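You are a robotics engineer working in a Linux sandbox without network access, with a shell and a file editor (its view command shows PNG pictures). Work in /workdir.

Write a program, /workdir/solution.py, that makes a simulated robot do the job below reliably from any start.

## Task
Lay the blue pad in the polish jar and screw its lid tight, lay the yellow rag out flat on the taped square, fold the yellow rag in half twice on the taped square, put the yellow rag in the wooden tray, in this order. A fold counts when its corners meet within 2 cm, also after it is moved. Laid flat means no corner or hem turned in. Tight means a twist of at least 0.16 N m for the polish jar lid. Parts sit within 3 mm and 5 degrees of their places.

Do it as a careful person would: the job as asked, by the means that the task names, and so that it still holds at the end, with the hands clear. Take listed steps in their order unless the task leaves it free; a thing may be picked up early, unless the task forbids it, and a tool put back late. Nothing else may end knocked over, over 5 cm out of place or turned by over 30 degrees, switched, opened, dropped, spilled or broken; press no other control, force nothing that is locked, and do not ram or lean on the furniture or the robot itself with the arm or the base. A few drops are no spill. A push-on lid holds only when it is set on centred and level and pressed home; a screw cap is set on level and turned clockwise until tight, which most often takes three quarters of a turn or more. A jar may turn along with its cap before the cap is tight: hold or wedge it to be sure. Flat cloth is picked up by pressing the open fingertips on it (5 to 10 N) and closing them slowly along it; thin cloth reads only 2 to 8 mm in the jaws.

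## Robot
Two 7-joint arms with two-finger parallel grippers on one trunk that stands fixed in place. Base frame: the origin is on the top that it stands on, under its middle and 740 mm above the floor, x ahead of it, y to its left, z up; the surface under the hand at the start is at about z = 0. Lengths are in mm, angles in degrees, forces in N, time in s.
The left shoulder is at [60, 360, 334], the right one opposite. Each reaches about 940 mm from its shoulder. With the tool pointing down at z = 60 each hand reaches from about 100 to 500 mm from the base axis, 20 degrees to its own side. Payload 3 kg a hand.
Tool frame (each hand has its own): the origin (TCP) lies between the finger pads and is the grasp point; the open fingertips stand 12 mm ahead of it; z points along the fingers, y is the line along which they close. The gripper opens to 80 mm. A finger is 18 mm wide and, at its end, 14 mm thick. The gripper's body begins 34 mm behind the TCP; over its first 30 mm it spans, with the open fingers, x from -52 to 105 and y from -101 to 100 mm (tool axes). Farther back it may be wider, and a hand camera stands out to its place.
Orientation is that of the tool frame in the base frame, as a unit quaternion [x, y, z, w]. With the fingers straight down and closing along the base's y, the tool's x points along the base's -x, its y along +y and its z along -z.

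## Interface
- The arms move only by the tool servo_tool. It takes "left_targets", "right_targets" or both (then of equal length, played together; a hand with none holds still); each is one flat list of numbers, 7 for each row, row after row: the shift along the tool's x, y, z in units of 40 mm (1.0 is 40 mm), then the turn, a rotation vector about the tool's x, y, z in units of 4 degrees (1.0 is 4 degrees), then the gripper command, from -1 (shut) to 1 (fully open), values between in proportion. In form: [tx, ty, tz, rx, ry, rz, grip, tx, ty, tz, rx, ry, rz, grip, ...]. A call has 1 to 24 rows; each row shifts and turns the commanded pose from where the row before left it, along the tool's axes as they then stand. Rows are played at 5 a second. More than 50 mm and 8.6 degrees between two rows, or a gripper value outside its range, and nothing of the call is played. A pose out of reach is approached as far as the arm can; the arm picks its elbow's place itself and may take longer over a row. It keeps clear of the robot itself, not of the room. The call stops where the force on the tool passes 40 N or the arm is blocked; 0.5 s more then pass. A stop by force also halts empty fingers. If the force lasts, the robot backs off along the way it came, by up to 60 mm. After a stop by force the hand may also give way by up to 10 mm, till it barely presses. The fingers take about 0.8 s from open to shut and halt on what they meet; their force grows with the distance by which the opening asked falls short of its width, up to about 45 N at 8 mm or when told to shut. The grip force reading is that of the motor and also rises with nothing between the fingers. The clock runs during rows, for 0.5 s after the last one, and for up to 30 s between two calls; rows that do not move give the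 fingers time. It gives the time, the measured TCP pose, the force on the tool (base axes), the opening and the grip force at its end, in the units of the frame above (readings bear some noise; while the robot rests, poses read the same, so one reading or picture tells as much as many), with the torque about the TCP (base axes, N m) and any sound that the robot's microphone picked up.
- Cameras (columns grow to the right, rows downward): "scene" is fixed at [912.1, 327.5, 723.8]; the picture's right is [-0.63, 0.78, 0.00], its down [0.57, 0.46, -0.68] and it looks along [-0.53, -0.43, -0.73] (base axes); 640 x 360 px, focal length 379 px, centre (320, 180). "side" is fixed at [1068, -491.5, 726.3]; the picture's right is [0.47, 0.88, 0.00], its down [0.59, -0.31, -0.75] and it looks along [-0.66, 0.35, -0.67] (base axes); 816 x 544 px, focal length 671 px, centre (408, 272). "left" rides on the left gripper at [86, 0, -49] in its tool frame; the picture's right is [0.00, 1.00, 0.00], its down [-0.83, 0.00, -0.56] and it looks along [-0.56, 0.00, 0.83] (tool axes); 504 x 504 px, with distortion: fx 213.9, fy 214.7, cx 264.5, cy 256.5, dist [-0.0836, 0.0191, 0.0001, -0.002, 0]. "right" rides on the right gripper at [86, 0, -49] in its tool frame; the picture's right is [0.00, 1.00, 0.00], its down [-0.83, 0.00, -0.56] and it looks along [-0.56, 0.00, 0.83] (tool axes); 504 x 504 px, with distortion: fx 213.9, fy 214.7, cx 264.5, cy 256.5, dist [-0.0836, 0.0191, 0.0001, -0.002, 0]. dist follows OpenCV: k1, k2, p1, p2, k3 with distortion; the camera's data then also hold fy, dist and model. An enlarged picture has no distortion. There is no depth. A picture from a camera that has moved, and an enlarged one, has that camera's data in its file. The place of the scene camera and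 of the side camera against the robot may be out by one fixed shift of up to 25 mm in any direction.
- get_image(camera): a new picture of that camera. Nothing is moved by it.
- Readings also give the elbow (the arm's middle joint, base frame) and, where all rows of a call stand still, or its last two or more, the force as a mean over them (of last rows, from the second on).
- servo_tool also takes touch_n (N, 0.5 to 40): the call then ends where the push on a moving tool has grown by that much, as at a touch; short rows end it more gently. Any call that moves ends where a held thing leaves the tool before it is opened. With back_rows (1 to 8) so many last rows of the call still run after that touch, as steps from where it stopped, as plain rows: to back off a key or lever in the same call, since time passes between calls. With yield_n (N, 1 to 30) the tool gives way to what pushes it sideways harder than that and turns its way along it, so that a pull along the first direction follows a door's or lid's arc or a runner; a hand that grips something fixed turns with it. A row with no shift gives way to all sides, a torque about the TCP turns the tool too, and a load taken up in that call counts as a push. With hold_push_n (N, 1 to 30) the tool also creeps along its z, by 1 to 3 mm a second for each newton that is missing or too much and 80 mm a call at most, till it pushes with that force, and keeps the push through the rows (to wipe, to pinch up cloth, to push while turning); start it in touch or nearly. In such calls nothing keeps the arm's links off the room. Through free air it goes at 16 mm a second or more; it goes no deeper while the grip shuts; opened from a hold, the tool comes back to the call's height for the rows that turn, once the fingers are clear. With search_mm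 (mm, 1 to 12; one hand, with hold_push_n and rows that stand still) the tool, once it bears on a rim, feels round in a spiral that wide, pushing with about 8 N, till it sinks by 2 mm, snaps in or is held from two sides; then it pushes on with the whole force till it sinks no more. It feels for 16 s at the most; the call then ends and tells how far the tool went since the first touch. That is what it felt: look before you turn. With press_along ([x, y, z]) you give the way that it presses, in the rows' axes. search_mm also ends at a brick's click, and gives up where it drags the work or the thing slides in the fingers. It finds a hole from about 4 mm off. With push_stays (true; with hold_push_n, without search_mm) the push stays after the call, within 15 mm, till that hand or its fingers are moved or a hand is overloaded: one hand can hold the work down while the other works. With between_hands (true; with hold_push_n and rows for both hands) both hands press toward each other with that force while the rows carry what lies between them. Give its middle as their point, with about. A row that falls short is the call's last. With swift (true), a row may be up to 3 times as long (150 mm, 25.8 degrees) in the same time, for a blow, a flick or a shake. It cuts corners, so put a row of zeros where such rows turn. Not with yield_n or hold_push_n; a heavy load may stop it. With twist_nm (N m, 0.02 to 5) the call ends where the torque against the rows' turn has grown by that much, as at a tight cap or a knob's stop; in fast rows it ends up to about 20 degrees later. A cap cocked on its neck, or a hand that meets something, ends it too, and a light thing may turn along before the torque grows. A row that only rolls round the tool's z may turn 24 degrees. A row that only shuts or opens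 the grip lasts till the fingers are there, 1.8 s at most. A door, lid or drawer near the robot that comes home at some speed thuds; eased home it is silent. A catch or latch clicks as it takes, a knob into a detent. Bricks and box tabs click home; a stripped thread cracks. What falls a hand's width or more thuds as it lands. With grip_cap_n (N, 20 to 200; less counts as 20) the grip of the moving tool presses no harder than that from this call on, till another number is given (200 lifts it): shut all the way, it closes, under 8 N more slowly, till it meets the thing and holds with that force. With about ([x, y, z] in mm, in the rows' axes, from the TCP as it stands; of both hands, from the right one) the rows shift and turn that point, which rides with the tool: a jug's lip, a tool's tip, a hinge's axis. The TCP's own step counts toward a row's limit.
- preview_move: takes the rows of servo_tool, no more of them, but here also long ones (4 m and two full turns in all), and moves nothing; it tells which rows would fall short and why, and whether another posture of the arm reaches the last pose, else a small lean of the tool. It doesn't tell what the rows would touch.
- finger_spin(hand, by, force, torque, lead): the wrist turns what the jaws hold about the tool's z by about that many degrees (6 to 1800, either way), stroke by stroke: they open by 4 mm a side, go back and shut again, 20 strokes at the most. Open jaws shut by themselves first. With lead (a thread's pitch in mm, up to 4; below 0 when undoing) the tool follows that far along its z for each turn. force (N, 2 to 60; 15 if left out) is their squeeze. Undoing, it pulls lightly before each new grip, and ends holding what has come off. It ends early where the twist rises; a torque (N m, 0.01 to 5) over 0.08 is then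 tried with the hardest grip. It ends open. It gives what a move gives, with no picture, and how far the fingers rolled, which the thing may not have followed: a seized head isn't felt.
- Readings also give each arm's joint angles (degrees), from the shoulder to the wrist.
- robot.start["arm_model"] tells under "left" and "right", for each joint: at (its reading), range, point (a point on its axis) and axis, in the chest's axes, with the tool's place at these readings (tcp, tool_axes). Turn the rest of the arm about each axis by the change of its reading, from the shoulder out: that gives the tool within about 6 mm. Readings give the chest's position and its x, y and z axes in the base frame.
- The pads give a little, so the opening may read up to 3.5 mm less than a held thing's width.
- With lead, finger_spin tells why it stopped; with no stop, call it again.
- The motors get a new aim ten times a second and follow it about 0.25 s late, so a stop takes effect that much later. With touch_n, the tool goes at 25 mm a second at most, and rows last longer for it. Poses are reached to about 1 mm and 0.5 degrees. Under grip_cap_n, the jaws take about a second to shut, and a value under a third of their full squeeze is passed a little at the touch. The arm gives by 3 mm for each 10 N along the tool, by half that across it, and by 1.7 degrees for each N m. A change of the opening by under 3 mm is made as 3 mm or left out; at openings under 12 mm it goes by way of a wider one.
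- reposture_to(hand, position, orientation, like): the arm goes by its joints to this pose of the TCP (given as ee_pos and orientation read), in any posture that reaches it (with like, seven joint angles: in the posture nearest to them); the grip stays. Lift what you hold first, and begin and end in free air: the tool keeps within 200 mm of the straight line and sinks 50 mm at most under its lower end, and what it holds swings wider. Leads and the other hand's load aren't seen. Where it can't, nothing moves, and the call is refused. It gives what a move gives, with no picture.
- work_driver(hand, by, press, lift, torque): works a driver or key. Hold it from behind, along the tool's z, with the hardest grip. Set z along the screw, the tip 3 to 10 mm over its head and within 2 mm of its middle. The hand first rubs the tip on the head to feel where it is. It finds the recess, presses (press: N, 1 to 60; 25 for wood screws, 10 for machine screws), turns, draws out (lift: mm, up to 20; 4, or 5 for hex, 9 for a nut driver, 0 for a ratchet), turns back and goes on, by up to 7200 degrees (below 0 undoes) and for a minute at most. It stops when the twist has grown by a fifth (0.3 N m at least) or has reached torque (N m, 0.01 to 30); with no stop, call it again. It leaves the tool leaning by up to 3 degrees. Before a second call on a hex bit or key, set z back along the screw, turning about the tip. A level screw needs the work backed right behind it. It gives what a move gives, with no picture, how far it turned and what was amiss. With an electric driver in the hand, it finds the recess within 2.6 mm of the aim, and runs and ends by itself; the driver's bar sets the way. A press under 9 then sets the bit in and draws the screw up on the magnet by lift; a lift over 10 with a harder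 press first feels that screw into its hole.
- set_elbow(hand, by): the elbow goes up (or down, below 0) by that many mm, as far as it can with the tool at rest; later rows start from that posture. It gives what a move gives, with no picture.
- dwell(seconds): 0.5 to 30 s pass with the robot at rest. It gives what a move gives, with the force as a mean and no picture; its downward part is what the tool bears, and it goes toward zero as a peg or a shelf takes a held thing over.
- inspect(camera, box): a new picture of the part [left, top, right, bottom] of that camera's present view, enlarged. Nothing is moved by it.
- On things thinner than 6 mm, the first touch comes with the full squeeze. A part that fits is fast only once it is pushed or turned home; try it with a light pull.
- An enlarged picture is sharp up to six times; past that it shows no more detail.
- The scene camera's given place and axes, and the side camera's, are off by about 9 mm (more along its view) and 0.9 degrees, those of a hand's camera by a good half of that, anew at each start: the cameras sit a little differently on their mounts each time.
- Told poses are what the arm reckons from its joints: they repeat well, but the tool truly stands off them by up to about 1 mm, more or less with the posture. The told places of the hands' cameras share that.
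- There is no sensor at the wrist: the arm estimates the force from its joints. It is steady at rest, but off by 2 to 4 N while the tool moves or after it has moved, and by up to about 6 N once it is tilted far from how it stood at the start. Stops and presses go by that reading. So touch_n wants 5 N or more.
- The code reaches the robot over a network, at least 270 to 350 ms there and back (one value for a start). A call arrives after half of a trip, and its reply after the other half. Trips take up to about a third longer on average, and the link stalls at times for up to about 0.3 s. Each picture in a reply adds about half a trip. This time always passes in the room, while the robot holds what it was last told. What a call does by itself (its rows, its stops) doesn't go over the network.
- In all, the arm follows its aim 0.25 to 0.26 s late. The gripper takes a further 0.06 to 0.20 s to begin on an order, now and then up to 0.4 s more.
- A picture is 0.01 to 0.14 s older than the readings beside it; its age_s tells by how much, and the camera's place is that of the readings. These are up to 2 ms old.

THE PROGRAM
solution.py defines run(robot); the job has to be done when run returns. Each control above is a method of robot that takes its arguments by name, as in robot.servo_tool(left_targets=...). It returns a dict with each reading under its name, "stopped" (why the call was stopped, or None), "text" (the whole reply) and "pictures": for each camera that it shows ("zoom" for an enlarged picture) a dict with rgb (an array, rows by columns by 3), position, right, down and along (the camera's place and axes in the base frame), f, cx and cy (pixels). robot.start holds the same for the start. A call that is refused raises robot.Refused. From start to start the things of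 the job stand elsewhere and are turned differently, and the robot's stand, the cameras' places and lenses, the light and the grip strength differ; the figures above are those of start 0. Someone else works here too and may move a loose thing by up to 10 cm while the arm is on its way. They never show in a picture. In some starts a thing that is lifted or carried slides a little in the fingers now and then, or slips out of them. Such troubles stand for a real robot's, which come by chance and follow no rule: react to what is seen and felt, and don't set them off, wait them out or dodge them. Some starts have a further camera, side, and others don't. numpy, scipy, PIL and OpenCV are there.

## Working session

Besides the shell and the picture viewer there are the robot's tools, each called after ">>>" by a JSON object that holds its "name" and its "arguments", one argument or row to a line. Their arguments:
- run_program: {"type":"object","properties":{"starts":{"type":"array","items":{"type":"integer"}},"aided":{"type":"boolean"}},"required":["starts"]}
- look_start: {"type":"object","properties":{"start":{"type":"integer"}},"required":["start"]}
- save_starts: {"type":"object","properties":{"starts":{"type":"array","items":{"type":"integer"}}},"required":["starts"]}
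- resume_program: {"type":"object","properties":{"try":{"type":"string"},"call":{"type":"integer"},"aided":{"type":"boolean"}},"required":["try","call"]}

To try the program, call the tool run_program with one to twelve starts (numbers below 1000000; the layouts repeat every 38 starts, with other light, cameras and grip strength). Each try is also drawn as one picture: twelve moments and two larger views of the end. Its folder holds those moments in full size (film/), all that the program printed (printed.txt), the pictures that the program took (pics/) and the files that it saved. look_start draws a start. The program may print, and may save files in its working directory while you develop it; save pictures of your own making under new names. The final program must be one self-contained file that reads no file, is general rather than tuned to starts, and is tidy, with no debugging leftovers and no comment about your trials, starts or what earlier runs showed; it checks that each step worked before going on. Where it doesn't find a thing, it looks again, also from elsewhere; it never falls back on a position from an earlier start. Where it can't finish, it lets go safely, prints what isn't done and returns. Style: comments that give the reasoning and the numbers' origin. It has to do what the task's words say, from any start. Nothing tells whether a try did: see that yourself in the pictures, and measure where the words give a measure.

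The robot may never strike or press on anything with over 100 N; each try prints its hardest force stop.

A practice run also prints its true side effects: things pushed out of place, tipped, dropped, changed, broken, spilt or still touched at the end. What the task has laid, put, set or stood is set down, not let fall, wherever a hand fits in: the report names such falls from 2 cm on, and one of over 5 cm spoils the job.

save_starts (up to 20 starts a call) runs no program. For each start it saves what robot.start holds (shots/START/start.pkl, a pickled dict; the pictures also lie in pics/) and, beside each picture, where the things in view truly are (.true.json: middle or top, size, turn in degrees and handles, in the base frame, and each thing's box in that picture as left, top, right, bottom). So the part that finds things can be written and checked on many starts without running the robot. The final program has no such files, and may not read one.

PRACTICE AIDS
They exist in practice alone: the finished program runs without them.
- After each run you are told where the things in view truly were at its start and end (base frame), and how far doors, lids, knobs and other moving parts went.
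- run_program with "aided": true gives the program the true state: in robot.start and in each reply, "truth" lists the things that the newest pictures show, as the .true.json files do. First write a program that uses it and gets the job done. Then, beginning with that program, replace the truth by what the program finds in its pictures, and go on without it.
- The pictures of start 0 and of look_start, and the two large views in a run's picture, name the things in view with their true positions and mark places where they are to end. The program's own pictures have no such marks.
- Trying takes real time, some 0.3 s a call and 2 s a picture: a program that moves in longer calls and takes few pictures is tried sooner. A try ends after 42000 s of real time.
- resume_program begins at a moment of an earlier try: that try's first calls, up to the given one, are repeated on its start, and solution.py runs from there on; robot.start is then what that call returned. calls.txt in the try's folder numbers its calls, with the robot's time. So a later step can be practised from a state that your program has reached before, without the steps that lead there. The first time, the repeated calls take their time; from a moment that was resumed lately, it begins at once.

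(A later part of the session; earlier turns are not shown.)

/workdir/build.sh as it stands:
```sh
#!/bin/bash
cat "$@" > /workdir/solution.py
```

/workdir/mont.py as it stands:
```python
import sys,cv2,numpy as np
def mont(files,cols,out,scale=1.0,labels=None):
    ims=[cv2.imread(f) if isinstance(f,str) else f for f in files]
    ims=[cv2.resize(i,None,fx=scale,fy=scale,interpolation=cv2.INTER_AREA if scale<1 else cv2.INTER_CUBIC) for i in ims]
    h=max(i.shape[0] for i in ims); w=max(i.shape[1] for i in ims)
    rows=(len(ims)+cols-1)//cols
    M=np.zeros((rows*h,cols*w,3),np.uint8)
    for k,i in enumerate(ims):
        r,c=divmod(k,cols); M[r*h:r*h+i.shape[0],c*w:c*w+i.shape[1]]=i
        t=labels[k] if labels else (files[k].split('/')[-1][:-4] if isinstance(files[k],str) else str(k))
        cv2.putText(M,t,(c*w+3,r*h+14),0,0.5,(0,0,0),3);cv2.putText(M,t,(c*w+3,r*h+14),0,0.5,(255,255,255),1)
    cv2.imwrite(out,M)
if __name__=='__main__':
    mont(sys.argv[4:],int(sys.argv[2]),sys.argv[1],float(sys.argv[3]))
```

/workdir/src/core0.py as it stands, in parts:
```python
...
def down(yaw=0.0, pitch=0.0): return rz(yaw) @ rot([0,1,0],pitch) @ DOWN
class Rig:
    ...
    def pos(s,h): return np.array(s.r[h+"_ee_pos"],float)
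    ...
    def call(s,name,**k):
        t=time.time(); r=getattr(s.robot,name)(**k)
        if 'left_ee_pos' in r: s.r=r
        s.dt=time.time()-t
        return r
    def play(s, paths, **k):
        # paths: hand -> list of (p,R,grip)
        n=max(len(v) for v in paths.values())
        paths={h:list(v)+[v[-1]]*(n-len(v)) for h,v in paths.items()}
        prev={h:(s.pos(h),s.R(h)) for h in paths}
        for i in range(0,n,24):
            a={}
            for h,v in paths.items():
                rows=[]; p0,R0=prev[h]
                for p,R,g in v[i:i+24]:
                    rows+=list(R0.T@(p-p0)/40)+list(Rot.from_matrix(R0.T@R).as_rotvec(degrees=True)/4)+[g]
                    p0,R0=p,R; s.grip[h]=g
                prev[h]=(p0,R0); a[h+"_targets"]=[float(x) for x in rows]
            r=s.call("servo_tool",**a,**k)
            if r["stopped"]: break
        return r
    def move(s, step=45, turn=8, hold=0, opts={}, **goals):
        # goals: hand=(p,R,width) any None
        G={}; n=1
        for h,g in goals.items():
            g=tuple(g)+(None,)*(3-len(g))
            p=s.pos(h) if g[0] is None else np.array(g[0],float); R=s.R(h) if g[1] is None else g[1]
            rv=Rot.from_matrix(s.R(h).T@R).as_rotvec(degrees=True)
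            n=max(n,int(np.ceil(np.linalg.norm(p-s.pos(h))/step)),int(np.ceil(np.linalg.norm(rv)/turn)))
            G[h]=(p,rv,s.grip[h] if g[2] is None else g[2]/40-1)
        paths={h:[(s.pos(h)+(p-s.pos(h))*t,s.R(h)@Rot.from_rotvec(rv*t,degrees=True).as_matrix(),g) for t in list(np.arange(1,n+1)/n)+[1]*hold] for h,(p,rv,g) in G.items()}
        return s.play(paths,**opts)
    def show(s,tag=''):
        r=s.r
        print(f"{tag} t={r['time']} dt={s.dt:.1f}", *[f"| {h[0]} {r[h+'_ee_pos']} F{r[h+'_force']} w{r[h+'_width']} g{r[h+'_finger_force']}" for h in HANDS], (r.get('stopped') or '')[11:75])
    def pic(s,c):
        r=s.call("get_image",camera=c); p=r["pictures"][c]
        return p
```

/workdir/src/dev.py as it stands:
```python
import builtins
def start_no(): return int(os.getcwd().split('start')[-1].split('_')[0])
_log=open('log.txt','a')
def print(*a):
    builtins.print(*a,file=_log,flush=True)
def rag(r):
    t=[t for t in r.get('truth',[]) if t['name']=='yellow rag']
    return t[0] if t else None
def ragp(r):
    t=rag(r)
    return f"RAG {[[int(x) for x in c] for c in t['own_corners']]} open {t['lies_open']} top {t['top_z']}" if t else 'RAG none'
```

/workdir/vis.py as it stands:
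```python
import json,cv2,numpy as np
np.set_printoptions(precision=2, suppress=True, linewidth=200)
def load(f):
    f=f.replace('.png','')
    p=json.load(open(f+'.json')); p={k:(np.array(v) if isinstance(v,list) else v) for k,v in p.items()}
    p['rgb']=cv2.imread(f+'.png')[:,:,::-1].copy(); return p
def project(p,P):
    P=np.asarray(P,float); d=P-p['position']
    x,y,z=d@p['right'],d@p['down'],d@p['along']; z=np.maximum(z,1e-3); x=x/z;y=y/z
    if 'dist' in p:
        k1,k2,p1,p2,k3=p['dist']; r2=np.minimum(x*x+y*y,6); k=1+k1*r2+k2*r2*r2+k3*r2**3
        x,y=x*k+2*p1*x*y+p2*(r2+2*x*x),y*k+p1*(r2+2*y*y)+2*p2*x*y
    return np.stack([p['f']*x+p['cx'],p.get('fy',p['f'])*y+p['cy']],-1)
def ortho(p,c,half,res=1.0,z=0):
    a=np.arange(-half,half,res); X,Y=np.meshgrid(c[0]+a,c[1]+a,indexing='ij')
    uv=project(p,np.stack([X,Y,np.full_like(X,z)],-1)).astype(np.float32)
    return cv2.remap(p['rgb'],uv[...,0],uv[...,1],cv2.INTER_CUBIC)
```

```bash
cd /workdir && python3 - <<'E'
s=open('/workdir/src/core0.py').read()
s=s.replace("""            if r["stopped"]: break""","""            short=[l for l in r['text'].split('\\n') if 'out of reach' in l]
            if short: print('SHORT',[l[:5]+l[55:] for l in short])
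            if r["stopped"] or short: break""")
s=s.replace("""            G[h]=(p,rv,""","""            if len(g)>3: rv=np.array([0,0,-g[3]],float); n=max(n,int(np.ceil(abs(g[3])/turn)))
            G[h]=(p,rv,""")
s+='''
    def yaw(s,h):
        R=s.R(h); y=np.degrees(np.arctan2(-R[0,1],R[1,1]))
        mid=-100 if h=='left' else 52
        return (y-mid+180)%360-180+mid
    def go(s, step=45, turn=8, hold=0, opts={}, **goals):
        # goals: hand=(p,yaw,width[,pitch]); yaw is taken in the hand's own range
        G={}; n=1
        for h,g in goals.items():
            g=tuple(g)+(None,)*(4-len(g))
            p=s.pos(h) if g[0] is None else np.array(g[0],float)
            y0=s.yaw(h); mid=-100 if h=='left' else 52
            y1=y0 if g[1] is None else (g[1]-mid+180)%360-180+mid
            T0=Rot.from_matrix(down(y0).T@s.R(h)).as_rotvec(degrees=True); T1=Rot.from_matrix(down(0).T@down(0,g[3] or 0)).as_rotvec(degrees=True)
            n=max(n,int(np.ceil(np.linalg.norm(p-s.pos(h))/step)),int(np.ceil(np.hypot(y1-y0,np.linalg.norm(T1-T0))/turn)))
            G[h]=(p,y0,y1,T0,T1,s.grip[h] if g[2] is None else g[2]/40-1)
        paths={h:[(s.pos(h)+(p-s.pos(h))*t,down(y0+(y1-y0)*t)@Rot.from_rotvec(T0+(T1-T0)*t,degrees=True).as_matrix(),g) for t in list(np.arange(1,n+1)/n)+[1]*hold] for h,(p,y0,y1,T0,T1,g) in G.items()}
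        return s.play(paths,**opts)
'''
open('/workdir/src/core0.py','w').write(s)
E
cat > src/e5.py <<'E'
def pinch(g,goals,w,z=13.3,n=6):
    g.go(**{h:([*xy,70],yaw,w) for h,(xy,yaw) in goals.items()}); g.show('over')
    paths={}
    for h,(xy,yaw) in goals.items():
        P=lambda z,w:(np.array([*xy,z]),down(yaw),w/40-1)
        paths[h]=[P(50,w),P(32,w),P(22,w),P(17,w),P(14.5,w),P(z,w),P(z,w)]+[P(z+0.06*(-1)**k,x) for k,x in enumerate(np.linspace(w,12,n)[1:])]+[P(z,0)]
    g.play(paths); g.show('pinch')
    for k in range(3):
        if not g.r['stopped']: break
        g.play({h:[(g.pos(h),g.R(h),-1)] for h in goals}); g.show('again')
def look(g):
    g.go(right=([470,-140,330],0,80,30),left=([450,230,330],-45,80))
    r=g.call('get_image',camera='right'); print(ragp(r)); return rag(r)
def run(robot):
    g=Rig(robot); s=start_no()
    V={0:(270,0,40,0),1:(280,0,40,1),2:(290,0,40,2),3:(None,0,40,3),4:(280,0,60,4),5:(None,0,60,5),6:(280,1,60,0),7:(290,1,60,1),8:(None,1,40,2),10:(280,2,60,3),13:(None,2,60,4),14:(270,1,25,5)}
    sep,style,wo,fv=V[s]
    c=np.array([334,-226.]); d=np.array([1,1])/2**.5
    g.go(left=([500,60,250],-90),right=([400,-260,250],30))
    if style==2: gr=(c+[15,20],0)
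    else: gr=(c+25*d,45)
    pinch(g,{'right':gr,'left':([484,-48],-160)},60)
    g.go(right=(g.pos('right')+[15,0,50],),left=(g.pos('left')+[0,0,50],),step=25); g.show('lift')
    yr=gr[1]
    g.go(right=([600,-265,370],yr),left=([600,-15,370],-45),step=35); g.show('up')
    if sep: g.go(right=([600,-140-sep/2,370],),left=([600,-140+sep/2,370],),step=10); g.show('sep')
    else:
        g.go(right=([600,-300,370],),left=([600,20,370],),step=3,opts=dict(touch_n=5)); g.show('taut')
        sep=g.pos('left')[1]-g.pos('right')[1]-4
    both=lambda x,z,**k: g.go(right=([x,-140-sep/2,z],),left=([x,-140+sep/2,z],),**k)
    both(690,350,step=30,hold=2); g.show('far')
    g.pic('side'); print(ragp(g.call('get_image',camera='scene')))
    if style==1: pts=((650,300,25),(420,50,30),(345,25,25),(340,15,10))
    else: pts=((660,300,25),(350,40,30),(340,15,10))
    for x,zz,stp in pts: both(x,zz,step=stp)
    g.show('lay'); print(ragp(g.call('get_image',camera='side')))
    g.go(right=(None,None,wo),left=(None,None,wo)); g.show('open')
    g.go(right=(g.pos('right')+[0,0,70],),left=(g.pos('left')+[0,0,70],))
    t=look(g)
    if not t or t['lies_open']<0.8: return
    C=np.array(t['own_corners'])[:,:2]
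    w,ins,nn=[(60,15,6),(50,15,6),(70,15,6),(60,25,6),(60,15,12),(60,10,6)][fv]
    mr=(C[0]+C[3])/2; ml=(C[1]+C[2])/2; u=(ml-mr)/np.linalg.norm(ml-mr); a=np.degrees(np.arctan2(u[1],u[0]))
    mr=mr+ins*u; ml=ml-ins*u
    g.go(right=([*mr,200],a),left=([*(ml+[0,60]),200],a-180))
    pinch(g,{'right':(mr,a),'left':(ml,a-180)},w,n=nn)
    both=lambda dx,z,**k: g.go(right=([mr[0]+dx,mr[1],z],),left=([ml[0]+dx,ml[1],z],),**k)
    both(0,200,step=25,hold=2); g.show('hang'); g.pic('side'); print(ragp(g.call('get_image',camera='scene')))
    both(130,190,step=30); both(110,160,step=20); both(-50,30,step=20); both(-65,16,step=10); g.show('lay'); print(ragp(g.call('get_image',camera='side')))
    g.go(right=(None,None,30),left=(None,None,30)); g.show('open')
    g.go(right=(g.pos('right')+[0,0,70],),left=(g.pos('left')+[0,0,70],))
    t=look(g)
E
./build.sh src/core0.py src/dev.py src/e5.py
```

```text
(no output)
```

>>> {"name": "run_program", "arguments": {
  "starts": [0,1,2,3,4,5,6,7,8,10,13,14],
  "aided": true
}}

```text
start 0: the program ran to its end; ended at 79 s after 32 calls; force stops 0; side effects: none; picture: runs/007_start0/film.png
truly, at the start (base frame, mm): polish jar middle [467.0, 188.0, 38.0], turned 161.0 degrees; blue polish pad middle [542.0, 163.0, 20.0], turned 161.0 degrees; polish jar lid middle [649.0, 168.0, 16.0], turned 90.0 degrees; yellow rag middle [472.0, -135.0, 19.0], its own corners [[579.0, -167.0, 1.0], [546.0, -86.0, 1.0], [496.0, -42.0, 24.0], [334.0, -226.0, 2.0]], 29% lying open; taped square top [480.0, -140.0, 0.0], turned 90.0 degrees; wooden tray top [545.0, -499.0, 6.0], turned 83.0 degrees; polish board middle [542.0, 163.0, 6.0], turned 161.0 degrees; wooden tray middle [545.0, -499.0, 20.0], turned 83.0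 degrees
truly, at the end (base frame, mm): polish jar middle [467.0, 188.0, 38.0], turned 161.0 degrees; blue polish pad middle [542.0, 163.0, 20.0], turned 161.0 degrees; polish jar lid middle [649.0, 168.0, 16.0], turned 90.0 degrees; yellow rag middle [517.0, -151.0, 4.0], its own corners [[576.0, -328.0, 2.0], [583.0, 0.0, 31.0], [568.0, 23.0, 1.0], [545.0, -311.0, 1.0]], 44% lying open; taped square top [480.0, -140.0, 0.0], turned 90.0 degrees; wooden tray top [545.0, -499.0, 6.0], turned 83.0 degrees; polish board middle [542.0, 163.0, 6.0], turned 161.0 degrees

start 1: the program ran to its end; ended at 75 s after 32 calls; force stops 0; side effects: none; picture: runs/007_start1/film.png
truly, at the start (base frame, mm): polish jar middle [427.0, 193.0, 38.0], turned 164.0 degrees; blue polish pad middle [635.0, 179.0, 15.0], turned 50.0 degrees; polish jar lid middle [605.0, 108.0, 15.0], turned 114.0 degrees; yellow rag middle [472.0, -135.0, 19.0], its own corners [[579.0, -167.0, 1.0], [546.0, -86.0, 1.0], [496.0, -42.0, 24.0], [334.0, -226.0, 2.0]], 29% lying open; taped square top [480.0, -140.0, 0.0], turned 90.0 degrees; wooden tray top [479.0, -508.0, 6.0], turned 102.0 degrees; polish board middle [504.0, 171.0, 6.0], turned 164.0 degrees; wooden tray middle [479.0, -508.0, 20.0], turned 102.0 degrees
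truly, at the end (base frame, mm): polish jar middle [427.0, 193.0, 38.0], turned 164.0 degrees; blue polish pad middle [635.0, 179.0, 15.0], turned 50.0 degrees; polish jar lid middle [605.0, 108.0, 15.0], turned 114.0 degrees; yellow rag middle [510.0, -147.0, 2.0], its own corners [[601.0, -315.0, 1.0], [595.0, 17.0, 1.0], [557.0, 22.0, 1.0], [562.0, -311.0, 1.0]], 50% lying open; taped square top [480.0, -140.0, 0.0], turned 90.0 degrees; wooden tray top [479.0, -508.0, 6.0], turned 102.0 degrees; polish board middle [504.0, 171.0, 6.0], turned 164.0 degrees

start 2: the program ran to its end; ended at 83 s after 32 calls; force stops 0; side effects: none; picture: runs/007_start2/film.png
truly, at the start (base frame, mm): polish jar middle [461.0, 175.0, 38.0], turned 174.0 degrees; blue polish pad middle [541.0, 166.0, 20.0], turned 174.0 degrees; polish jar lid middle [622.0, 178.0, 19.0], turned -51.0 degrees; yellow rag middle [472.0, -135.0, 19.0], its own corners [[579.0, -167.0, 1.0], [546.0, -86.0, 1.0], [496.0, -42.0, 24.0], [334.0, -226.0, 2.0]], 29% lying open; taped square top [480.0, -140.0, 0.0], turned 90.0 degrees; wooden tray top [473.0, -491.0, 6.0], turned 90.0 degrees; polish board middle [541.0, 166.0, 6.0], turned 174.0 degrees; wooden tray middle [473.0, -491.0, 20.0], turned 90.0 degrees
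truly, at the end (base frame, mm): polish jar middle [461.0, 175.0, 38.0], turned 174.0 degrees; blue polish pad middle [541.0, 166.0, 20.0], turned 174.0 degrees; polish jar lid middle [622.0, 178.0, 19.0], turned -51.0 degrees; yellow rag middle [512.0, -147.0, 2.0], its own corners [[604.0, -309.0, 2.0], [582.0, 21.0, 3.0], [604.0, 17.0, 4.0], [598.0, -317.0, 1.0]], 51% lying open; taped square top [480.0, -140.0, 0.0], turned 90.0 degrees; wooden tray top [473.0, -491.0, 6.0], turned 90.0 degrees; polish board middle [541.0, 166.0, 6.0], turned 174.0 degrees

start 3: the program ran to its end; ended at 77 s after 32 calls; force stops 0; side effects: none; picture: runs/007_start3/film.png
truly, at the start (base frame, mm): polish jar middle [451.0, 167.0, 38.0], turned 174.0 degrees; blue polish pad middle [530.0, 159.0, 20.0], turned 174.0 degrees; polish jar lid middle [632.0, 188.0, 16.0], turned -35.0 degrees; yellow rag middle [472.0, -135.0, 19.0], its own corners [[579.0, -167.0, 1.0], [546.0, -86.0, 1.0], [496.0, -42.0, 24.0], [334.0, -226.0, 2.0]], 29% lying open; taped square top [480.0, -140.0, 0.0], turned 90.0 degrees; wooden tray top [524.0, -503.0, 6.0], turned 92.0 degrees; polish board middle [530.0, 159.0, 6.0], turned 174.0 degrees; wooden tray middle [524.0, -503.0, 20.0], turned 92.0 degrees
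truly, at the end (base frame, mm): polish jar middle [451.0, 167.0, 38.0], turned 174.0 degrees; blue polish pad middle [530.0, 159.0, 20.0], turned 174.0 degrees; polish jar lid middle [632.0, 188.0, 16.0], turned -35.0 degrees; yellow rag middle [519.0, -150.0, 3.0], its own corners [[606.0, -317.0, 2.0], [611.0, 10.0, 2.0], [574.0, 16.0, 1.0], [603.0, -315.0, 1.0]], 49% lying open; taped square top [480.0, -140.0, 0.0], turned 90.0 degrees; wooden tray top [524.0, -503.0, 6.0], turned 92.0 degrees; polish board middle [530.0, 159.0, 6.0], turned 174.0 degrees

start 4: the program ran to its end; ended at 80 s after 32 calls; force stops 0; side effects: none; picture: runs/007_start4/film.png
truly, at the start (base frame, mm): polish jar middle [424.0, 187.0, 38.0], turned 173.0 degrees; blue polish pad middle [504.0, 177.0, 20.0], turned 173.0 degrees; polish jar lid middle [605.0, 199.0, 17.0], turned -16.0 degrees; yellow rag middle [472.0, -135.0, 19.0], its own corners [[579.0, -167.0, 1.0], [546.0, -86.0, 1.0], [496.0, -42.0, 24.0], [334.0, -226.0, 2.0]], 29% lying open; taped square top [480.0, -140.0, 0.0], turned 90.0 degrees; wooden tray top [534.0, -507.0, 6.0], turned 85.0 degrees; polish board middle [504.0, 177.0, 6.0], turned 173.0 degrees; wooden tray middle [534.0, -507.0, 20.0], turned 85.0 degrees
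truly, at the end (base frame, mm): polish jar middle [424.0, 187.0, 38.0], turned 173.0 degrees; blue polish pad middle [504.0, 177.0, 20.0], turned 173.0 degrees; polish jar lid middle [605.0, 199.0, 17.0], turned -16.0 degrees; yellow rag middle [512.0, -157.0, 3.0], its own corners [[570.0, -328.0, 22.0], [586.0, 1.0, 8.0], [586.0, 10.0, 1.0], [549.0, -315.0, 3.0]], 49% lying open; taped square top [480.0, -140.0, 0.0], turned 90.0 degrees; wooden tray top [534.0, -507.0, 6.0], turned 85.0 degrees; polish board middle [504.0, 177.0, 6.0], turned 173.0 degrees

start 5: the program ran to its end; ended at 78 s after 32 calls; force stops 0; side effects: none; picture: runs/007_start5/film.png
truly, at the start (base frame, mm): polish jar middle [460.0, 180.0, 38.0], turned 164.0 degrees; blue polish pad middle [537.0, 157.0, 20.0], turned 164.0 degrees; polish jar lid middle [650.0, 158.0, 15.0], turned -65.0 degrees; yellow rag middle [472.0, -135.0, 19.0], its own corners [[579.0, -167.0, 1.0], [546.0, -86.0, 1.0], [496.0, -42.0, 24.0], [334.0, -226.0, 2.0]], 29% lying open; taped square top [480.0, -140.0, 0.0], turned 90.0 degrees; wooden tray top [474.0, -490.0, 6.0], turned 93.0 degrees; polish board middle [537.0, 157.0, 6.0], turned 164.0 degrees; wooden tray middle [474.0, -490.0, 20.0], turned 93.0 degrees
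truly, at the end (base frame, mm): polish jar middle [460.0, 180.0, 38.0], turned 164.0 degrees; blue polish pad middle [537.0, 157.0, 20.0], turned 164.0 degrees; polish jar lid middle [650.0, 158.0, 15.0], turned -65.0 degrees; yellow rag middle [514.0, -143.0, 3.0], its own corners [[608.0, -300.0, 1.0], [576.0, 25.0, 16.0], [566.0, 16.0, 1.0], [564.0, -314.0, 1.0]], 47% lying open; taped square top [480.0, -140.0, 0.0], turned 90.0 degrees; wooden tray top [474.0, -490.0, 6.0], turned 93.0 degrees; polish board middle [537.0, 157.0, 6.0], turned 164.0 degrees

start 6: the program ran to its end; ended at 76 s after 34 calls; force stops 0; side effects: none; picture: runs/007_start6/film.png
truly, at the start (base frame, mm): polish jar middle [465.0, 148.0, 38.0], turned -163.0 degrees; blue polish pad middle [541.0, 171.0, 20.0], turned -163.0 degrees; polish jar lid middle [646.0, 196.0, 19.0], turned 62.0 degrees; yellow rag middle [472.0, -135.0, 19.0], its own corners [[579.0, -167.0, 1.0], [546.0, -86.0, 1.0], [496.0, -42.0, 24.0], [334.0, -226.0, 2.0]], 29% lying open; taped square top [480.0, -140.0, 0.0], turned 90.0 degrees; wooden tray top [526.0, -499.0, 6.0], turned 98.0 degrees; polish board middle [541.0, 171.0, 6.0], turned -163.0 degrees; wooden tray middle [526.0, -499.0, 20.0], turned 98.0 degrees
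truly, at the end (base frame, mm): polish jar middle [465.0, 148.0, 38.0], turned -163.0 degrees; blue polish pad middle [541.0, 171.0, 20.0], turned -163.0 degrees; polish jar lid middle [646.0, 196.0, 19.0], turned 62.0 degrees; yellow rag middle [516.0, -144.0, 2.0], its own corners [[596.0, -312.0, 2.0], [580.0, 18.0, 4.0], [542.0, 27.0, 1.0], [557.0, -307.0, 3.0]], 46% lying open; taped square top [480.0, -140.0, 0.0], turned 90.0 degrees; wooden tray top [526.0, -499.0, 6.0], turned 98.0 degrees; polish board middle [541.0, 171.0, 6.0], turned -163.0 degrees

start 7: the program ran to its end; ended at 84 s after 33 calls; force stops 0; side effects: none; picture: runs/007_start7/film.png
truly, at the start (base frame, mm): polish jar middle [433.0, 179.0, 38.0], turned 180.0 degrees; blue polish pad middle [513.0, 178.0, 20.0], turned 180.0 degrees; polish jar lid middle [633.0, 178.0, 18.0], turned -163.0 degrees; yellow rag middle [472.0, -135.0, 19.0], its own corners [[579.0, -167.0, 1.0], [546.0, -86.0, 1.0], [496.0, -42.0, 24.0], [334.0, -226.0, 2.0]], 29% lying open; taped square top [480.0, -140.0, 0.0], turned 90.0 degrees; wooden tray top [570.0, -493.0, 6.0], turned 87.0 degrees; polish board middle [513.0, 178.0, 6.0], turned 180.0 degrees; wooden tray middle [570.0, -493.0, 20.0], turned 87.0 degrees
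truly, at the end (base frame, mm): polish jar middle [433.0, 179.0, 38.0], turned 180.0 degrees; blue polish pad middle [513.0, 178.0, 20.0], turned 180.0 degrees; polish jar lid middle [633.0, 178.0, 18.0], turned -163.0 degrees; yellow rag middle [523.0, -144.0, 2.0], its own corners [[614.0, -313.0, 3.0], [607.0, 18.0, 2.0], [604.0, 26.0, 1.0], [611.0, -308.0, 1.0]], 50% lying open; taped square top [480.0, -140.0, 0.0], turned 90.0 degrees; wooden tray top [570.0, -493.0, 6.0], turned 87.0 degrees; polish board middle [513.0, 178.0, 6.0], turned 180.0 degrees

start 8: the program ran to its end; ended at 84 s after 33 calls; force stops 0; side effects: none; picture: runs/007_start8/film.png
truly, at the start (base frame, mm): polish jar middle [427.0, 191.0, 38.0], turned 173.0 degrees; blue polish pad middle [506.0, 181.0, 20.0], turned 173.0 degrees; polish jar lid middle [618.0, 124.0, 14.0], turned 142.0 degrees; yellow rag middle [472.0, -135.0, 19.0], its own corners [[579.0, -167.0, 1.0], [546.0, -86.0, 1.0], [496.0, -42.0, 24.0], [334.0, -226.0, 2.0]], 29% lying open; taped square top [480.0, -140.0, 0.0], turned 90.0 degrees; wooden tray top [561.0, -490.0, 6.0], turned 86.0 degrees; polish board middle [506.0, 181.0, 6.0], turned 173.0 degrees; wooden tray middle [561.0, -490.0, 20.0], turned 86.0 degrees
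truly, at the end (base frame, mm): polish jar middle [427.0, 191.0, 38.0], turned 173.0 degrees; blue polish pad middle [506.0, 181.0, 20.0], turned 173.0 degrees; polish jar lid middle [618.0, 124.0, 14.0], turned 142.0 degrees; yellow rag middle [518.0, -149.0, 3.0], its own corners [[604.0, -320.0, 3.0], [606.0, 12.0, 2.0], [605.0, 19.0, 1.0], [600.0, -316.0, 1.0]], 49% lying open; taped square top [480.0, -140.0, 0.0], turned 90.0 degrees; wooden tray top [561.0, -490.0, 6.0], turned 86.0 degrees; polish board middle [506.0, 181.0, 6.0], turned 173.0 degrees

start 10: the program ran to its end; ended at 77 s after 32 calls; force stops 0; side effects: none; picture: runs/007_start10/film.png
truly, at the start (base frame, mm): polish jar middle [503.0, 168.0, 38.0], turned -175.0 degrees; blue polish pad middle [583.0, 175.0, 20.0], turned -175.0 degrees; polish jar lid middle [662.0, 182.0, 19.0], turned -175.0 degrees; yellow rag middle [472.0, -135.0, 19.0], its own corners [[579.0, -167.0, 1.0], [546.0, -86.0, 1.0], [496.0, -42.0, 24.0], [334.0, -226.0, 2.0]], 29% lying open; taped square top [480.0, -140.0, 0.0], turned 90.0 degrees; wooden tray top [567.0, -492.0, 6.0], turned 91.0 degrees; polish board middle [583.0, 175.0, 6.0], turned -175.0 degrees; wooden tray middle [567.0, -492.0, 20.0], turned 91.0 degrees
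truly, at the end (base frame, mm): polish jar middle [503.0, 168.0, 38.0], turned -175.0 degrees; blue polish pad middle [583.0, 175.0, 20.0], turned -175.0 degrees; polish jar lid middle [662.0, 182.0, 19.0], turned -175.0 degrees; yellow rag middle [539.0, -86.0, 13.0], its own corners [[682.0, -187.0, 1.0], [601.0, -10.0, 6.0], [599.0, 29.0, 13.0], [423.0, -105.0, 10.0]], 37% lying open; taped square top [480.0, -140.0, 0.0], turned 90.0 degrees; wooden tray top [567.0, -492.0, 6.0], turned 91.0 degrees; polish board middle [583.0, 175.0, 6.0], turned -175.0 degrees

start 13: the program ran to its end; ended at 80 s after 32 calls; force stops 0; side effects: none; picture: runs/007_start13/film.png
truly, at the start (base frame, mm): polish jar middle [629.0, 94.0, 33.0], turned 82.0 degrees; blue polish pad middle [534.0, 183.0, 20.0], turned 163.0 degrees; polish jar lid middle [662.0, 181.0, 14.0], turned -101.0 degrees; yellow rag middle [472.0, -135.0, 19.0], its own corners [[579.0, -167.0, 1.0], [546.0, -86.0, 1.0], [496.0, -42.0, 24.0], [334.0, -226.0, 2.0]], 29% lying open; taped square top [480.0, -140.0, 0.0], turned 90.0 degrees; wooden tray top [498.0, -505.0, 6.0], turned 80.0 degrees; polish board middle [534.0, 183.0, 6.0], turned 163.0 degrees; wooden tray middle [498.0, -505.0, 20.0], turned 80.0 degrees
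truly, at the end (base frame, mm): polish jar middle [629.0, 94.0, 33.0], turned 82.0 degrees; blue polish pad middle [534.0, 183.0, 20.0], turned 163.0 degrees; polish jar lid middle [662.0, 181.0, 14.0], turned -101.0 degrees; yellow rag middle [518.0, -157.0, 3.0], its own corners [[609.0, -314.0, 1.0], [580.0, 15.0, 3.0], [585.0, 4.0, 1.0], [602.0, -313.0, 1.0]], 48% lying open; taped square top [480.0, -140.0, 0.0], turned 90.0 degrees; wooden tray top [498.0, -505.0, 6.0], turned 80.0 degrees; polish board middle [534.0, 183.0, 6.0], turned 163.0 degrees

start 14: the program ran to its end; ended at 73 s after 33 calls; force stops 0; side effects: none; picture: runs/007_start14/film.png
truly, at the start (base frame, mm): polish jar middle [446.0, 176.0, 38.0], turned 172.0 degrees; blue polish pad middle [526.0, 166.0, 20.0], turned 172.0 degrees; polish jar lid middle [610.0, 171.0, 19.0], turned 82.0 degrees; yellow rag middle [472.0, -135.0, 19.0], its own corners [[579.0, -167.0, 1.0], [546.0, -86.0, 1.0], [496.0, -42.0, 24.0], [334.0, -226.0, 2.0]], 29% lying open; taped square top [480.0, -140.0, 0.0], turned 90.0 degrees; wooden tray top [477.0, -493.0, 6.0], turned 93.0 degrees; polish board middle [526.0, 166.0, 6.0], turned 172.0 degrees; wooden tray middle [477.0, -493.0, 20.0], turned 93.0 degrees
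truly, at the end (base frame, mm): polish jar middle [446.0, 176.0, 38.0], turned 172.0 degrees; blue polish pad middle [526.0, 166.0, 20.0], turned 172.0 degrees; polish jar lid middle [610.0, 171.0, 19.0], turned 82.0 degrees; yellow rag middle [501.0, -135.0, 2.0], its own corners [[602.0, -295.0, 1.0], [577.0, 34.0, 1.0], [540.0, 34.0, 1.0], [559.0, -300.0, 1.0]], 51% lying open; taped square top [480.0, -140.0, 0.0], turned 90.0 degrees; wooden tray top [477.0, -493.0, 6.0], turned 93.0 degrees; polish board middle [526.0, 166.0, 6.0], turned 172.0 degrees
```

```bash
cd /workdir; for s in 0 1 2 3 4 5 6 7 8 10 13 14; do echo "== $s: $(grep -E '^taut' runs/007_start$s/log.txt | sed -E 's/dt=[0-9.]+//' | cut -c1-150)"; grep -E "^(RAG|SHORT)" runs/007_start$s/log.txt | sed -n '2,5p' | cut -c5-; done; cat runs/007_start2/log.txt | grep -v RAG| sed -E 's/F\[[^]]*\]//g' ; python3 - <<'E'
from vis import *
from mont import mont
import glob
ims=[];L=[]
for k in (1,2):
  for s in (0,2,3,7,8,14):
    f=sorted(glob.glob(f'runs/007_start{s}/pics/*right.png'))[k]
    ims.append(ortho(load(f),(480,-140),220,1.4)[:,:,::-1].copy()); L.append(str(s))
mont(ims,6,'pics/m1.png',1,L)
E
```

```text
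== 0: 
[[676, -317, 1], [668, 17, 1], [326, 8, 15], [326, -289, 24]] open 0.88 top 25.0
[[677, -316, 1], [669, 17, 1], [329, 13, 24], [315, -299, 13]] open 0.92 top 24.0
[[492, -324, 43], [514, 8, 38], [477, 23, 1], [473, -310, 4]] open 0.13 top 202.0
[[575, -326, 3], [578, 7, 24], [566, 26, 1], [544, -310, 1]] open 0.44 top 24.0
== 1: 
[[678, -318, 1], [675, 15, 1], [327, 12, 23], [330, -291, 27]] open 0.89 top 27.0
T ['rightan: row 2 (row 2: joint 4 at its end (1 is at the shoulder); short by 22.0 mm and 0.0 degrees)']
[[678, -318, 1], [676, 15, 1], [311, 14, 12], [312, -303, 15]] open 0.95 top 15.0
[[508, -316, 17], [503, 15, 21], [477, 21, 17], [483, -312, 19]] open 0.09 top 204.0
== 2: 
[[677, -320, 1], [673, 13, 1], [327, 18, 23], [327, -299, 24]] open 0.87 top 26.0
T ['rightan: row 2 (row 2: joint 4 at its end (1 is at the shoulder); short by 22.0 mm and 0.0 degrees)']
[[677, -320, 1], [673, 13, 1], [317, 10, 18], [314, -298, 14]] open 0.91 top 20.0
[[501, -310, 16], [516, 18, 43], [490, 17, 16], [484, -317, 21]] open 0.11 top 204.0
== 3: taut t=23.5  | l [600.2, -0.0, 369.7] F[1.1, -3.6, -2.2] w2.1 g29.1 | r [600.7, -279.3, 369.8] F[0.1, 3.7, -1.7] w2.7 g6.4 row 7 (right hand): the for
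[[677, -322, 1], [685, 12, 1], [325, 13, 15], [329, -288, 27]] open 0.91 top 27.0
[[677, -322, 1], [686, 12, 1], [323, 26, 1], [313, -297, 17]] open 0.97 top 17.0
[[497, -315, 14], [517, 16, 19], [501, 23, 16], [480, -310, 18]] open 0.08 top 203.0
[[600, -320, 2], [606, 11, 1], [570, 17, 1], [597, -317, 1]] open 0.47 top 22.0
== 4: 
[[662, -332, 1], [669, 1, 1], [328, 13, 22], [339, -282, 25]] open 0.83 top 29.0
T ['rightan: row 2 (row 2: joint 4 at its end (1 is at the shoulder); short by 22.0 mm and 0.0 degrees)']
[[663, -332, 1], [669, 1, 1], [339, 10, 32], [309, -293, 13]] open 0.88 top 32.0
[[492, -323, 35], [508, 8, 40], [482, 16, 1], [468, -315, 9]] open 0.09 top 204.0
== 5: taut t=28.0  | l [599.7, 0.6, 369.2] F[-0.2, -2.1, 3.0] w2.8 g32.9 | r [599.7, -279.7, 370.6] F[-0.6, 0.6, -0.6] w2.8 g4.8 row 9 (left hand): the forc
[[678, -310, 1], [664, 24, 1], [325, 11, 22], [328, -290, 26]] open 0.88 top 26.0
T ['rightan: row 2 (row 2: joint 4 at its end (1 is at the shoulder); short by 21.0 mm and 0.0 degrees)']
[[678, -310, 1], [664, 24, 1], [325, 8, 32], [316, -305, 8]] open 0.93 top 32.0
[[505, -304, 16], [498, 25, 42], [464, 13, 1], [488, -317, 21]] open 0.11 top 204.0
== 6: 
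[[677, -317, 1], [667, 16, 1], [322, 17, 19], [339, -281, 24]] open 0.86 top 31.0
T ['rightan: row 2 (row 2: joint 4 at its end (1 is at the shoulder); short by 22.0 mm and 0.0 degrees)']
[[677, -316, 1], [667, 16, 1], [317, 11, 23], [342, -295, 22]] open 0.9 top 28.0
[[522, -319, 36], [500, 12, 39], [471, 22, 1], [482, -311, 11]] open 0.11 top 203.0
== 7: 
[[686, -314, 1], [682, 14, 1], [326, 18, 5], [349, -296, 1]] open 0.88 top 26.0
T ['rightan: row 2 (row 2: joint 4 at its end (1 is at the shoulder); short by 22.0 mm and 0.0 degrees)']
[[686, -315, 1], [682, 14, 1], [328, 25, 1], [324, -298, 1]] open 0.92 top 19.0
[[530, -312, 18], [520, 16, 22], [505, 25, 19], [518, -304, 20]] open 0.1 top 204.0
== 8: taut t=27.7  | l [598.8, -0.4, 369.7] F[0.8, -0.6, -0.2] w3.7 g5.1 | r [600.3, -280.9, 370.1] F[-0.2, 1.3, -0.8] w2.8 g6.0 row 8 (left hand): the forc
[[677, -318, 1], [667, 14, 1], [327, 11, 24], [330, -288, 27]] open 0.87 top 28.0
[[677, -318, 1], [667, 14, 1], [330, 5, 37], [321, -300, 17]] open 0.91 top 37.0
[[513, -317, 17], [514, 11, 24], [497, 15, 19], [494, -315, 21]] open 0.11 top 205.0
[[603, -320, 3], [600, 14, 2], [598, 21, 1], [599, -316, 1]] open 0.48 top 21.0
== 10: 
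[[694, -334, 1], [691, 0, 1], [339, 1, 24], [331, -281, 12]] open 0.93 top 24.0
T ['rightan: row 2 (row 2: joint 4 at its end (1 is at the shoulder); short by 22.0 mm and 0.0 degrees)']
[[693, -334, 1], [691, 0, 1], [324, 1, 13], [325, -308, 8]] open 0.97 top 14.0
[[681, -196, 1], [479, -9, 27], [515, 11, 20], [345, -183, 12]] open 0.51 top 204.0
== 13: taut t=27.5  | l [598.9, -7.5, 370.7] F[-0.6, -1.8, -1.1] w3.6 g4.9 | r [599.6, -272.6, 370.2] F[-3.0, 1.5, -0.3] w3.6 g4.9 row 5 (left hand): the for
[[682, -327, 1], [670, 6, 1], [327, 3, 23], [336, -283, 1]] open 0.87 top 25.0
[[683, -326, 1], [670, 6, 1], [329, 5, 27], [322, -305, 1]] open 0.92 top 27.0
[[519, -318, 17], [507, 12, 44], [481, 2, 1], [505, -327, 23]] open 0.12 top 204.0
[[606, -316, 2], [579, 15, 2], [584, 4, 1], [599, -315, 1]] open 0.47 top 21.0
== 14: 
[[678, -296, 1], [654, 37, 1], [327, 7, 19], [329, -286, 24]] open 0.86 top 26.0
[[679, -295, 1], [655, 36, 1], [294, 16, 1], [310, -318, 4]] open 0.98 top 9.0
[[510, -307, 17], [485, 23, 21], [465, 27, 17], [486, -307, 18]] open 0.08 top 204.0
[[599, -298, 1], [577, 34, 1], [540, 34, 1], [557, -303, 1]] open 0.5 top 22.0
over t=5.7 dt=6.4 | l [484.0, -48.8, 70.0]  w60.1 g0.1 | r [350.9, -208.0, 69.4]  w60.1 g0.0 
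pinch t=20.1 dt=103.1 | l [485.3, -47.9, 14.6]  w3.5 g4.0 | r [352.2, -208.2, 14.4]  w3.1 g3.8 
lift t=21.7 dt=19.8 | l [484.6, -47.9, 63.6]  w3.5 g3.7 | r [366.6, -207.9, 63.7]  w3.1 g4.0 
up t=25.5 dt=59.2 | l [599.7, -15.7, 368.6]  w3.5 g3.8 | r [600.5, -266.1, 369.6]  w3.1 g3.9 
sep t=26.9 dt=21.0 | l [599.2, 3.0, 370.5]  w3.9 g4.6 | r [600.7, -283.4, 370.0]  w3.1 g4.9 
far t=29.0 dt=25.5 | l [689.7, 4.1, 349.3]  w3.9 g5.6 | r [689.2, -284.2, 349.6]  w3.1 g4.1 
lay t=36.5 dt=16.0 | l [340.2, 4.8, 15.5]  w3.9 g5.9 | r [340.3, -285.0, 15.1]  w3.1 g4.1 
open t=39.3 dt=34.7 | l [339.8, 6.8, 14.5]  w39.8 g0.1 | r [339.8, -286.3, 14.7]  w40.2 g0.0 
SHORT ['rightan: row 2 (row 2: joint 4 at its end (1 is at the shoulder); short by 22.0 mm and 0.0 degrees)']
over t=49.5 dt=5.9 | l [495.7, -3.2, 70.8]  w69.8 g0.0 | r [495.2, -293.6, 69.0]  w69.8 g0.0 
pinch t=64.1 dt=205.0 | l [495.0, -3.5, 14.2]  w3.1 g5.1 | r [496.5, -293.7, 14.6]  w3.1 g4.2 
hang t=67.0 dt=47.8 | l [494.4, -3.6, 198.4]  w3.1 g4.1 | r [494.8, -293.8, 199.5]  w3.1 g3.8 
lay t=75.4 dt=14.2 | l [430.4, -4.2, 15.8]  w3.1 g4.1 | r [430.7, -294.2, 16.1]  w2.7 g4.3 
open t=77.4 dt=13.4 | l [430.7, -4.1, 15.9]  w30.0 g0.1 | r [430.6, -294.3, 16.1]  w30.0 g0.1 
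```

View /workdir/pics/m1.png

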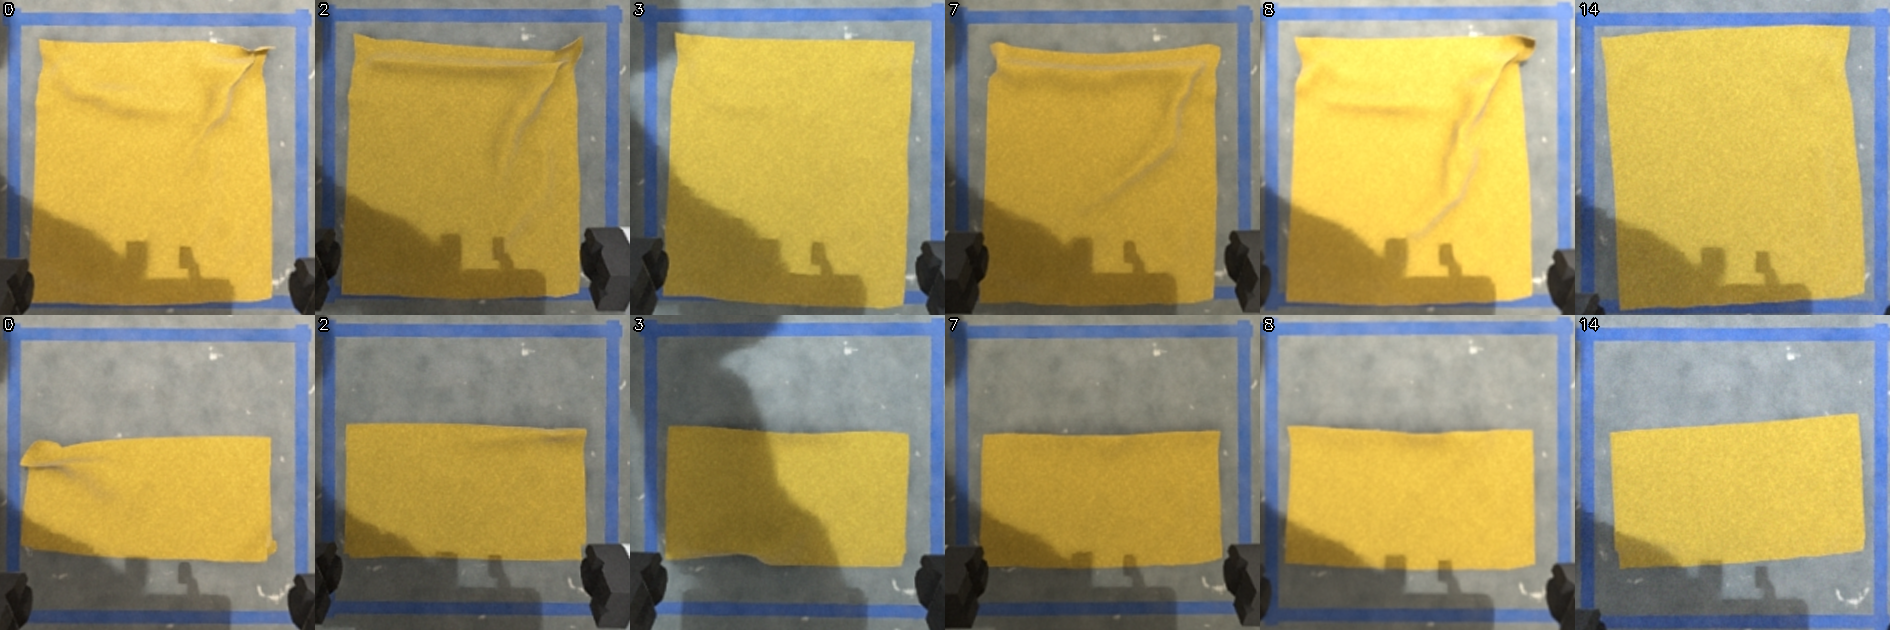

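```bash
cd /workdir && cat > src/e6.py <<'E'
def thing(r,n):
    t=[t for t in r.get('truth',[]) if t['name']==n and 'centre' in t]
    return t[0] if t else None
def tr(g,cam='left'):
    r=g.call('get_image',camera=cam)
    print('  T',[(n[-4:],t['centre'],t['yaw'],t['tilt']) for n in ('polish jar','blue polish pad','polish jar lid') for t in [thing(r,n)] if t]); return r
def txt(g):
    print('   ',[l for l in g.r['text'].split('\n') if not l.startswith(('left_','right_','chest','time','right j'))], g.r['left_moment'], g.r.get('left_mean force'), round(g.yaw('left'),1))
def view(g,P,yaw,pitch,dist):
    R=down(yaw,pitch); cam=np.array([86,0,-49.]); al=np.array([-0.563,0,0.826])
    aim=np.array([-0.563+0.2*0.826,0,0.826+0.2*0.563]); aim/=np.linalg.norm(aim)
    p=np.array(P)-R@(cam+dist*aim)
    g.go(left=(p,yaw,80,pitch)); g.pic('left')
def run(robot):
    g=Rig(robot); s=start_no()
    T={n:np.array(thing(robot.start,n)['centre']) for n in ('polish jar','blue polish pad','polish jar lid')}
    jar,pad,lid=T.values()
    for r,l in ((([470,-200,300],0,80,25),([520,100,300],-20,80,25)),(([480,-220,220],80,80,10),([460,60,220],-90,80,10)),(([430,-260,300],150,80,20),([450,70,300],-160,80,20))):
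        g.go(right=r,left=l); g.pic('left'); g.pic('right')
    g.go(right=([430,-350,250],60,80,0))
    for P in (lid,pad,jar):
        view(g,P+[0,0,10],-90,10,190); 
    for P in (jar,pad,lid):
        view(g,P+[0,0,10],0,10,190)
    V={2:(10,0),6:(20,0),9:(28,0),10:(15,2),14:(20,1),17:(0,0)}
    if s not in V: return
    F,off=V[s]
    g.go(left=(pad+[0,0,80],-60,50)); g.pic('left')
    g.go(left=([*pad[:2],12+11+12],),step=15); g.go(left=(None,None,0),opts=dict(grip_cap_n=20)); g.show('pad')
    g.go(left=([*pad[:2],110],)); g.pic('left')
    g.go(left=([*jar[:2],110],)); g.pic('left')
    g.go(left=([*jar[:2],70],),step=5,opts=dict(touch_n=5)); g.show('rim'); tr(g)
    g.go(left=(g.pos('left')+[0,0,1],None,44)); g.go(left=([*jar[:2],140],)); tr(g)
    g.go(left=(lid+[0,0,80],60,76)); g.pic('left')
    g.go(left=([*lid[:2],12+3+12],),step=15); g.go(left=(None,None,0),opts=dict(grip_cap_n=200)); g.show('lid')
    g.go(left=([*lid[:2],110],)); g.pic('left')
    g.go(left=([jar[0]+off,jar[1],90],75)); g.pic('left')
    g.go(left=([jar[0]+off,jar[1],55],),step=4,opts=dict(touch_n=6)); g.show('on'); tr(g)
    if F==0:
        g.call('finger_spin',hand='left',by=720,force=20,torque=0.25,lead=3); g.show('spin'); txt(g); tr(g)
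    else:
      for k in range(3):
        for j in range(3):
            g.call('servo_tool',left_targets=[0,0,0,0,0,2,-1]*12,hold_push_n=F,twist_nm=0.25); g.show('turn'); txt(g); tr(g)
            if g.r['stopped']: break
        if g.r['stopped']: break
        g.go(left=(None,None,70)); g.go(left=(None,75,70)); g.go(left=(None,None,0)); g.show('regrip')
      g.call('dwell',seconds=0.5); txt(g)
    g.go(left=(None,None,76)); g.go(left=(g.pos('left')+[0,0,80],)); tr(g)
E
./build.sh src/core0.py src/dev.py src/e6.py
```

```text
(no output)
```

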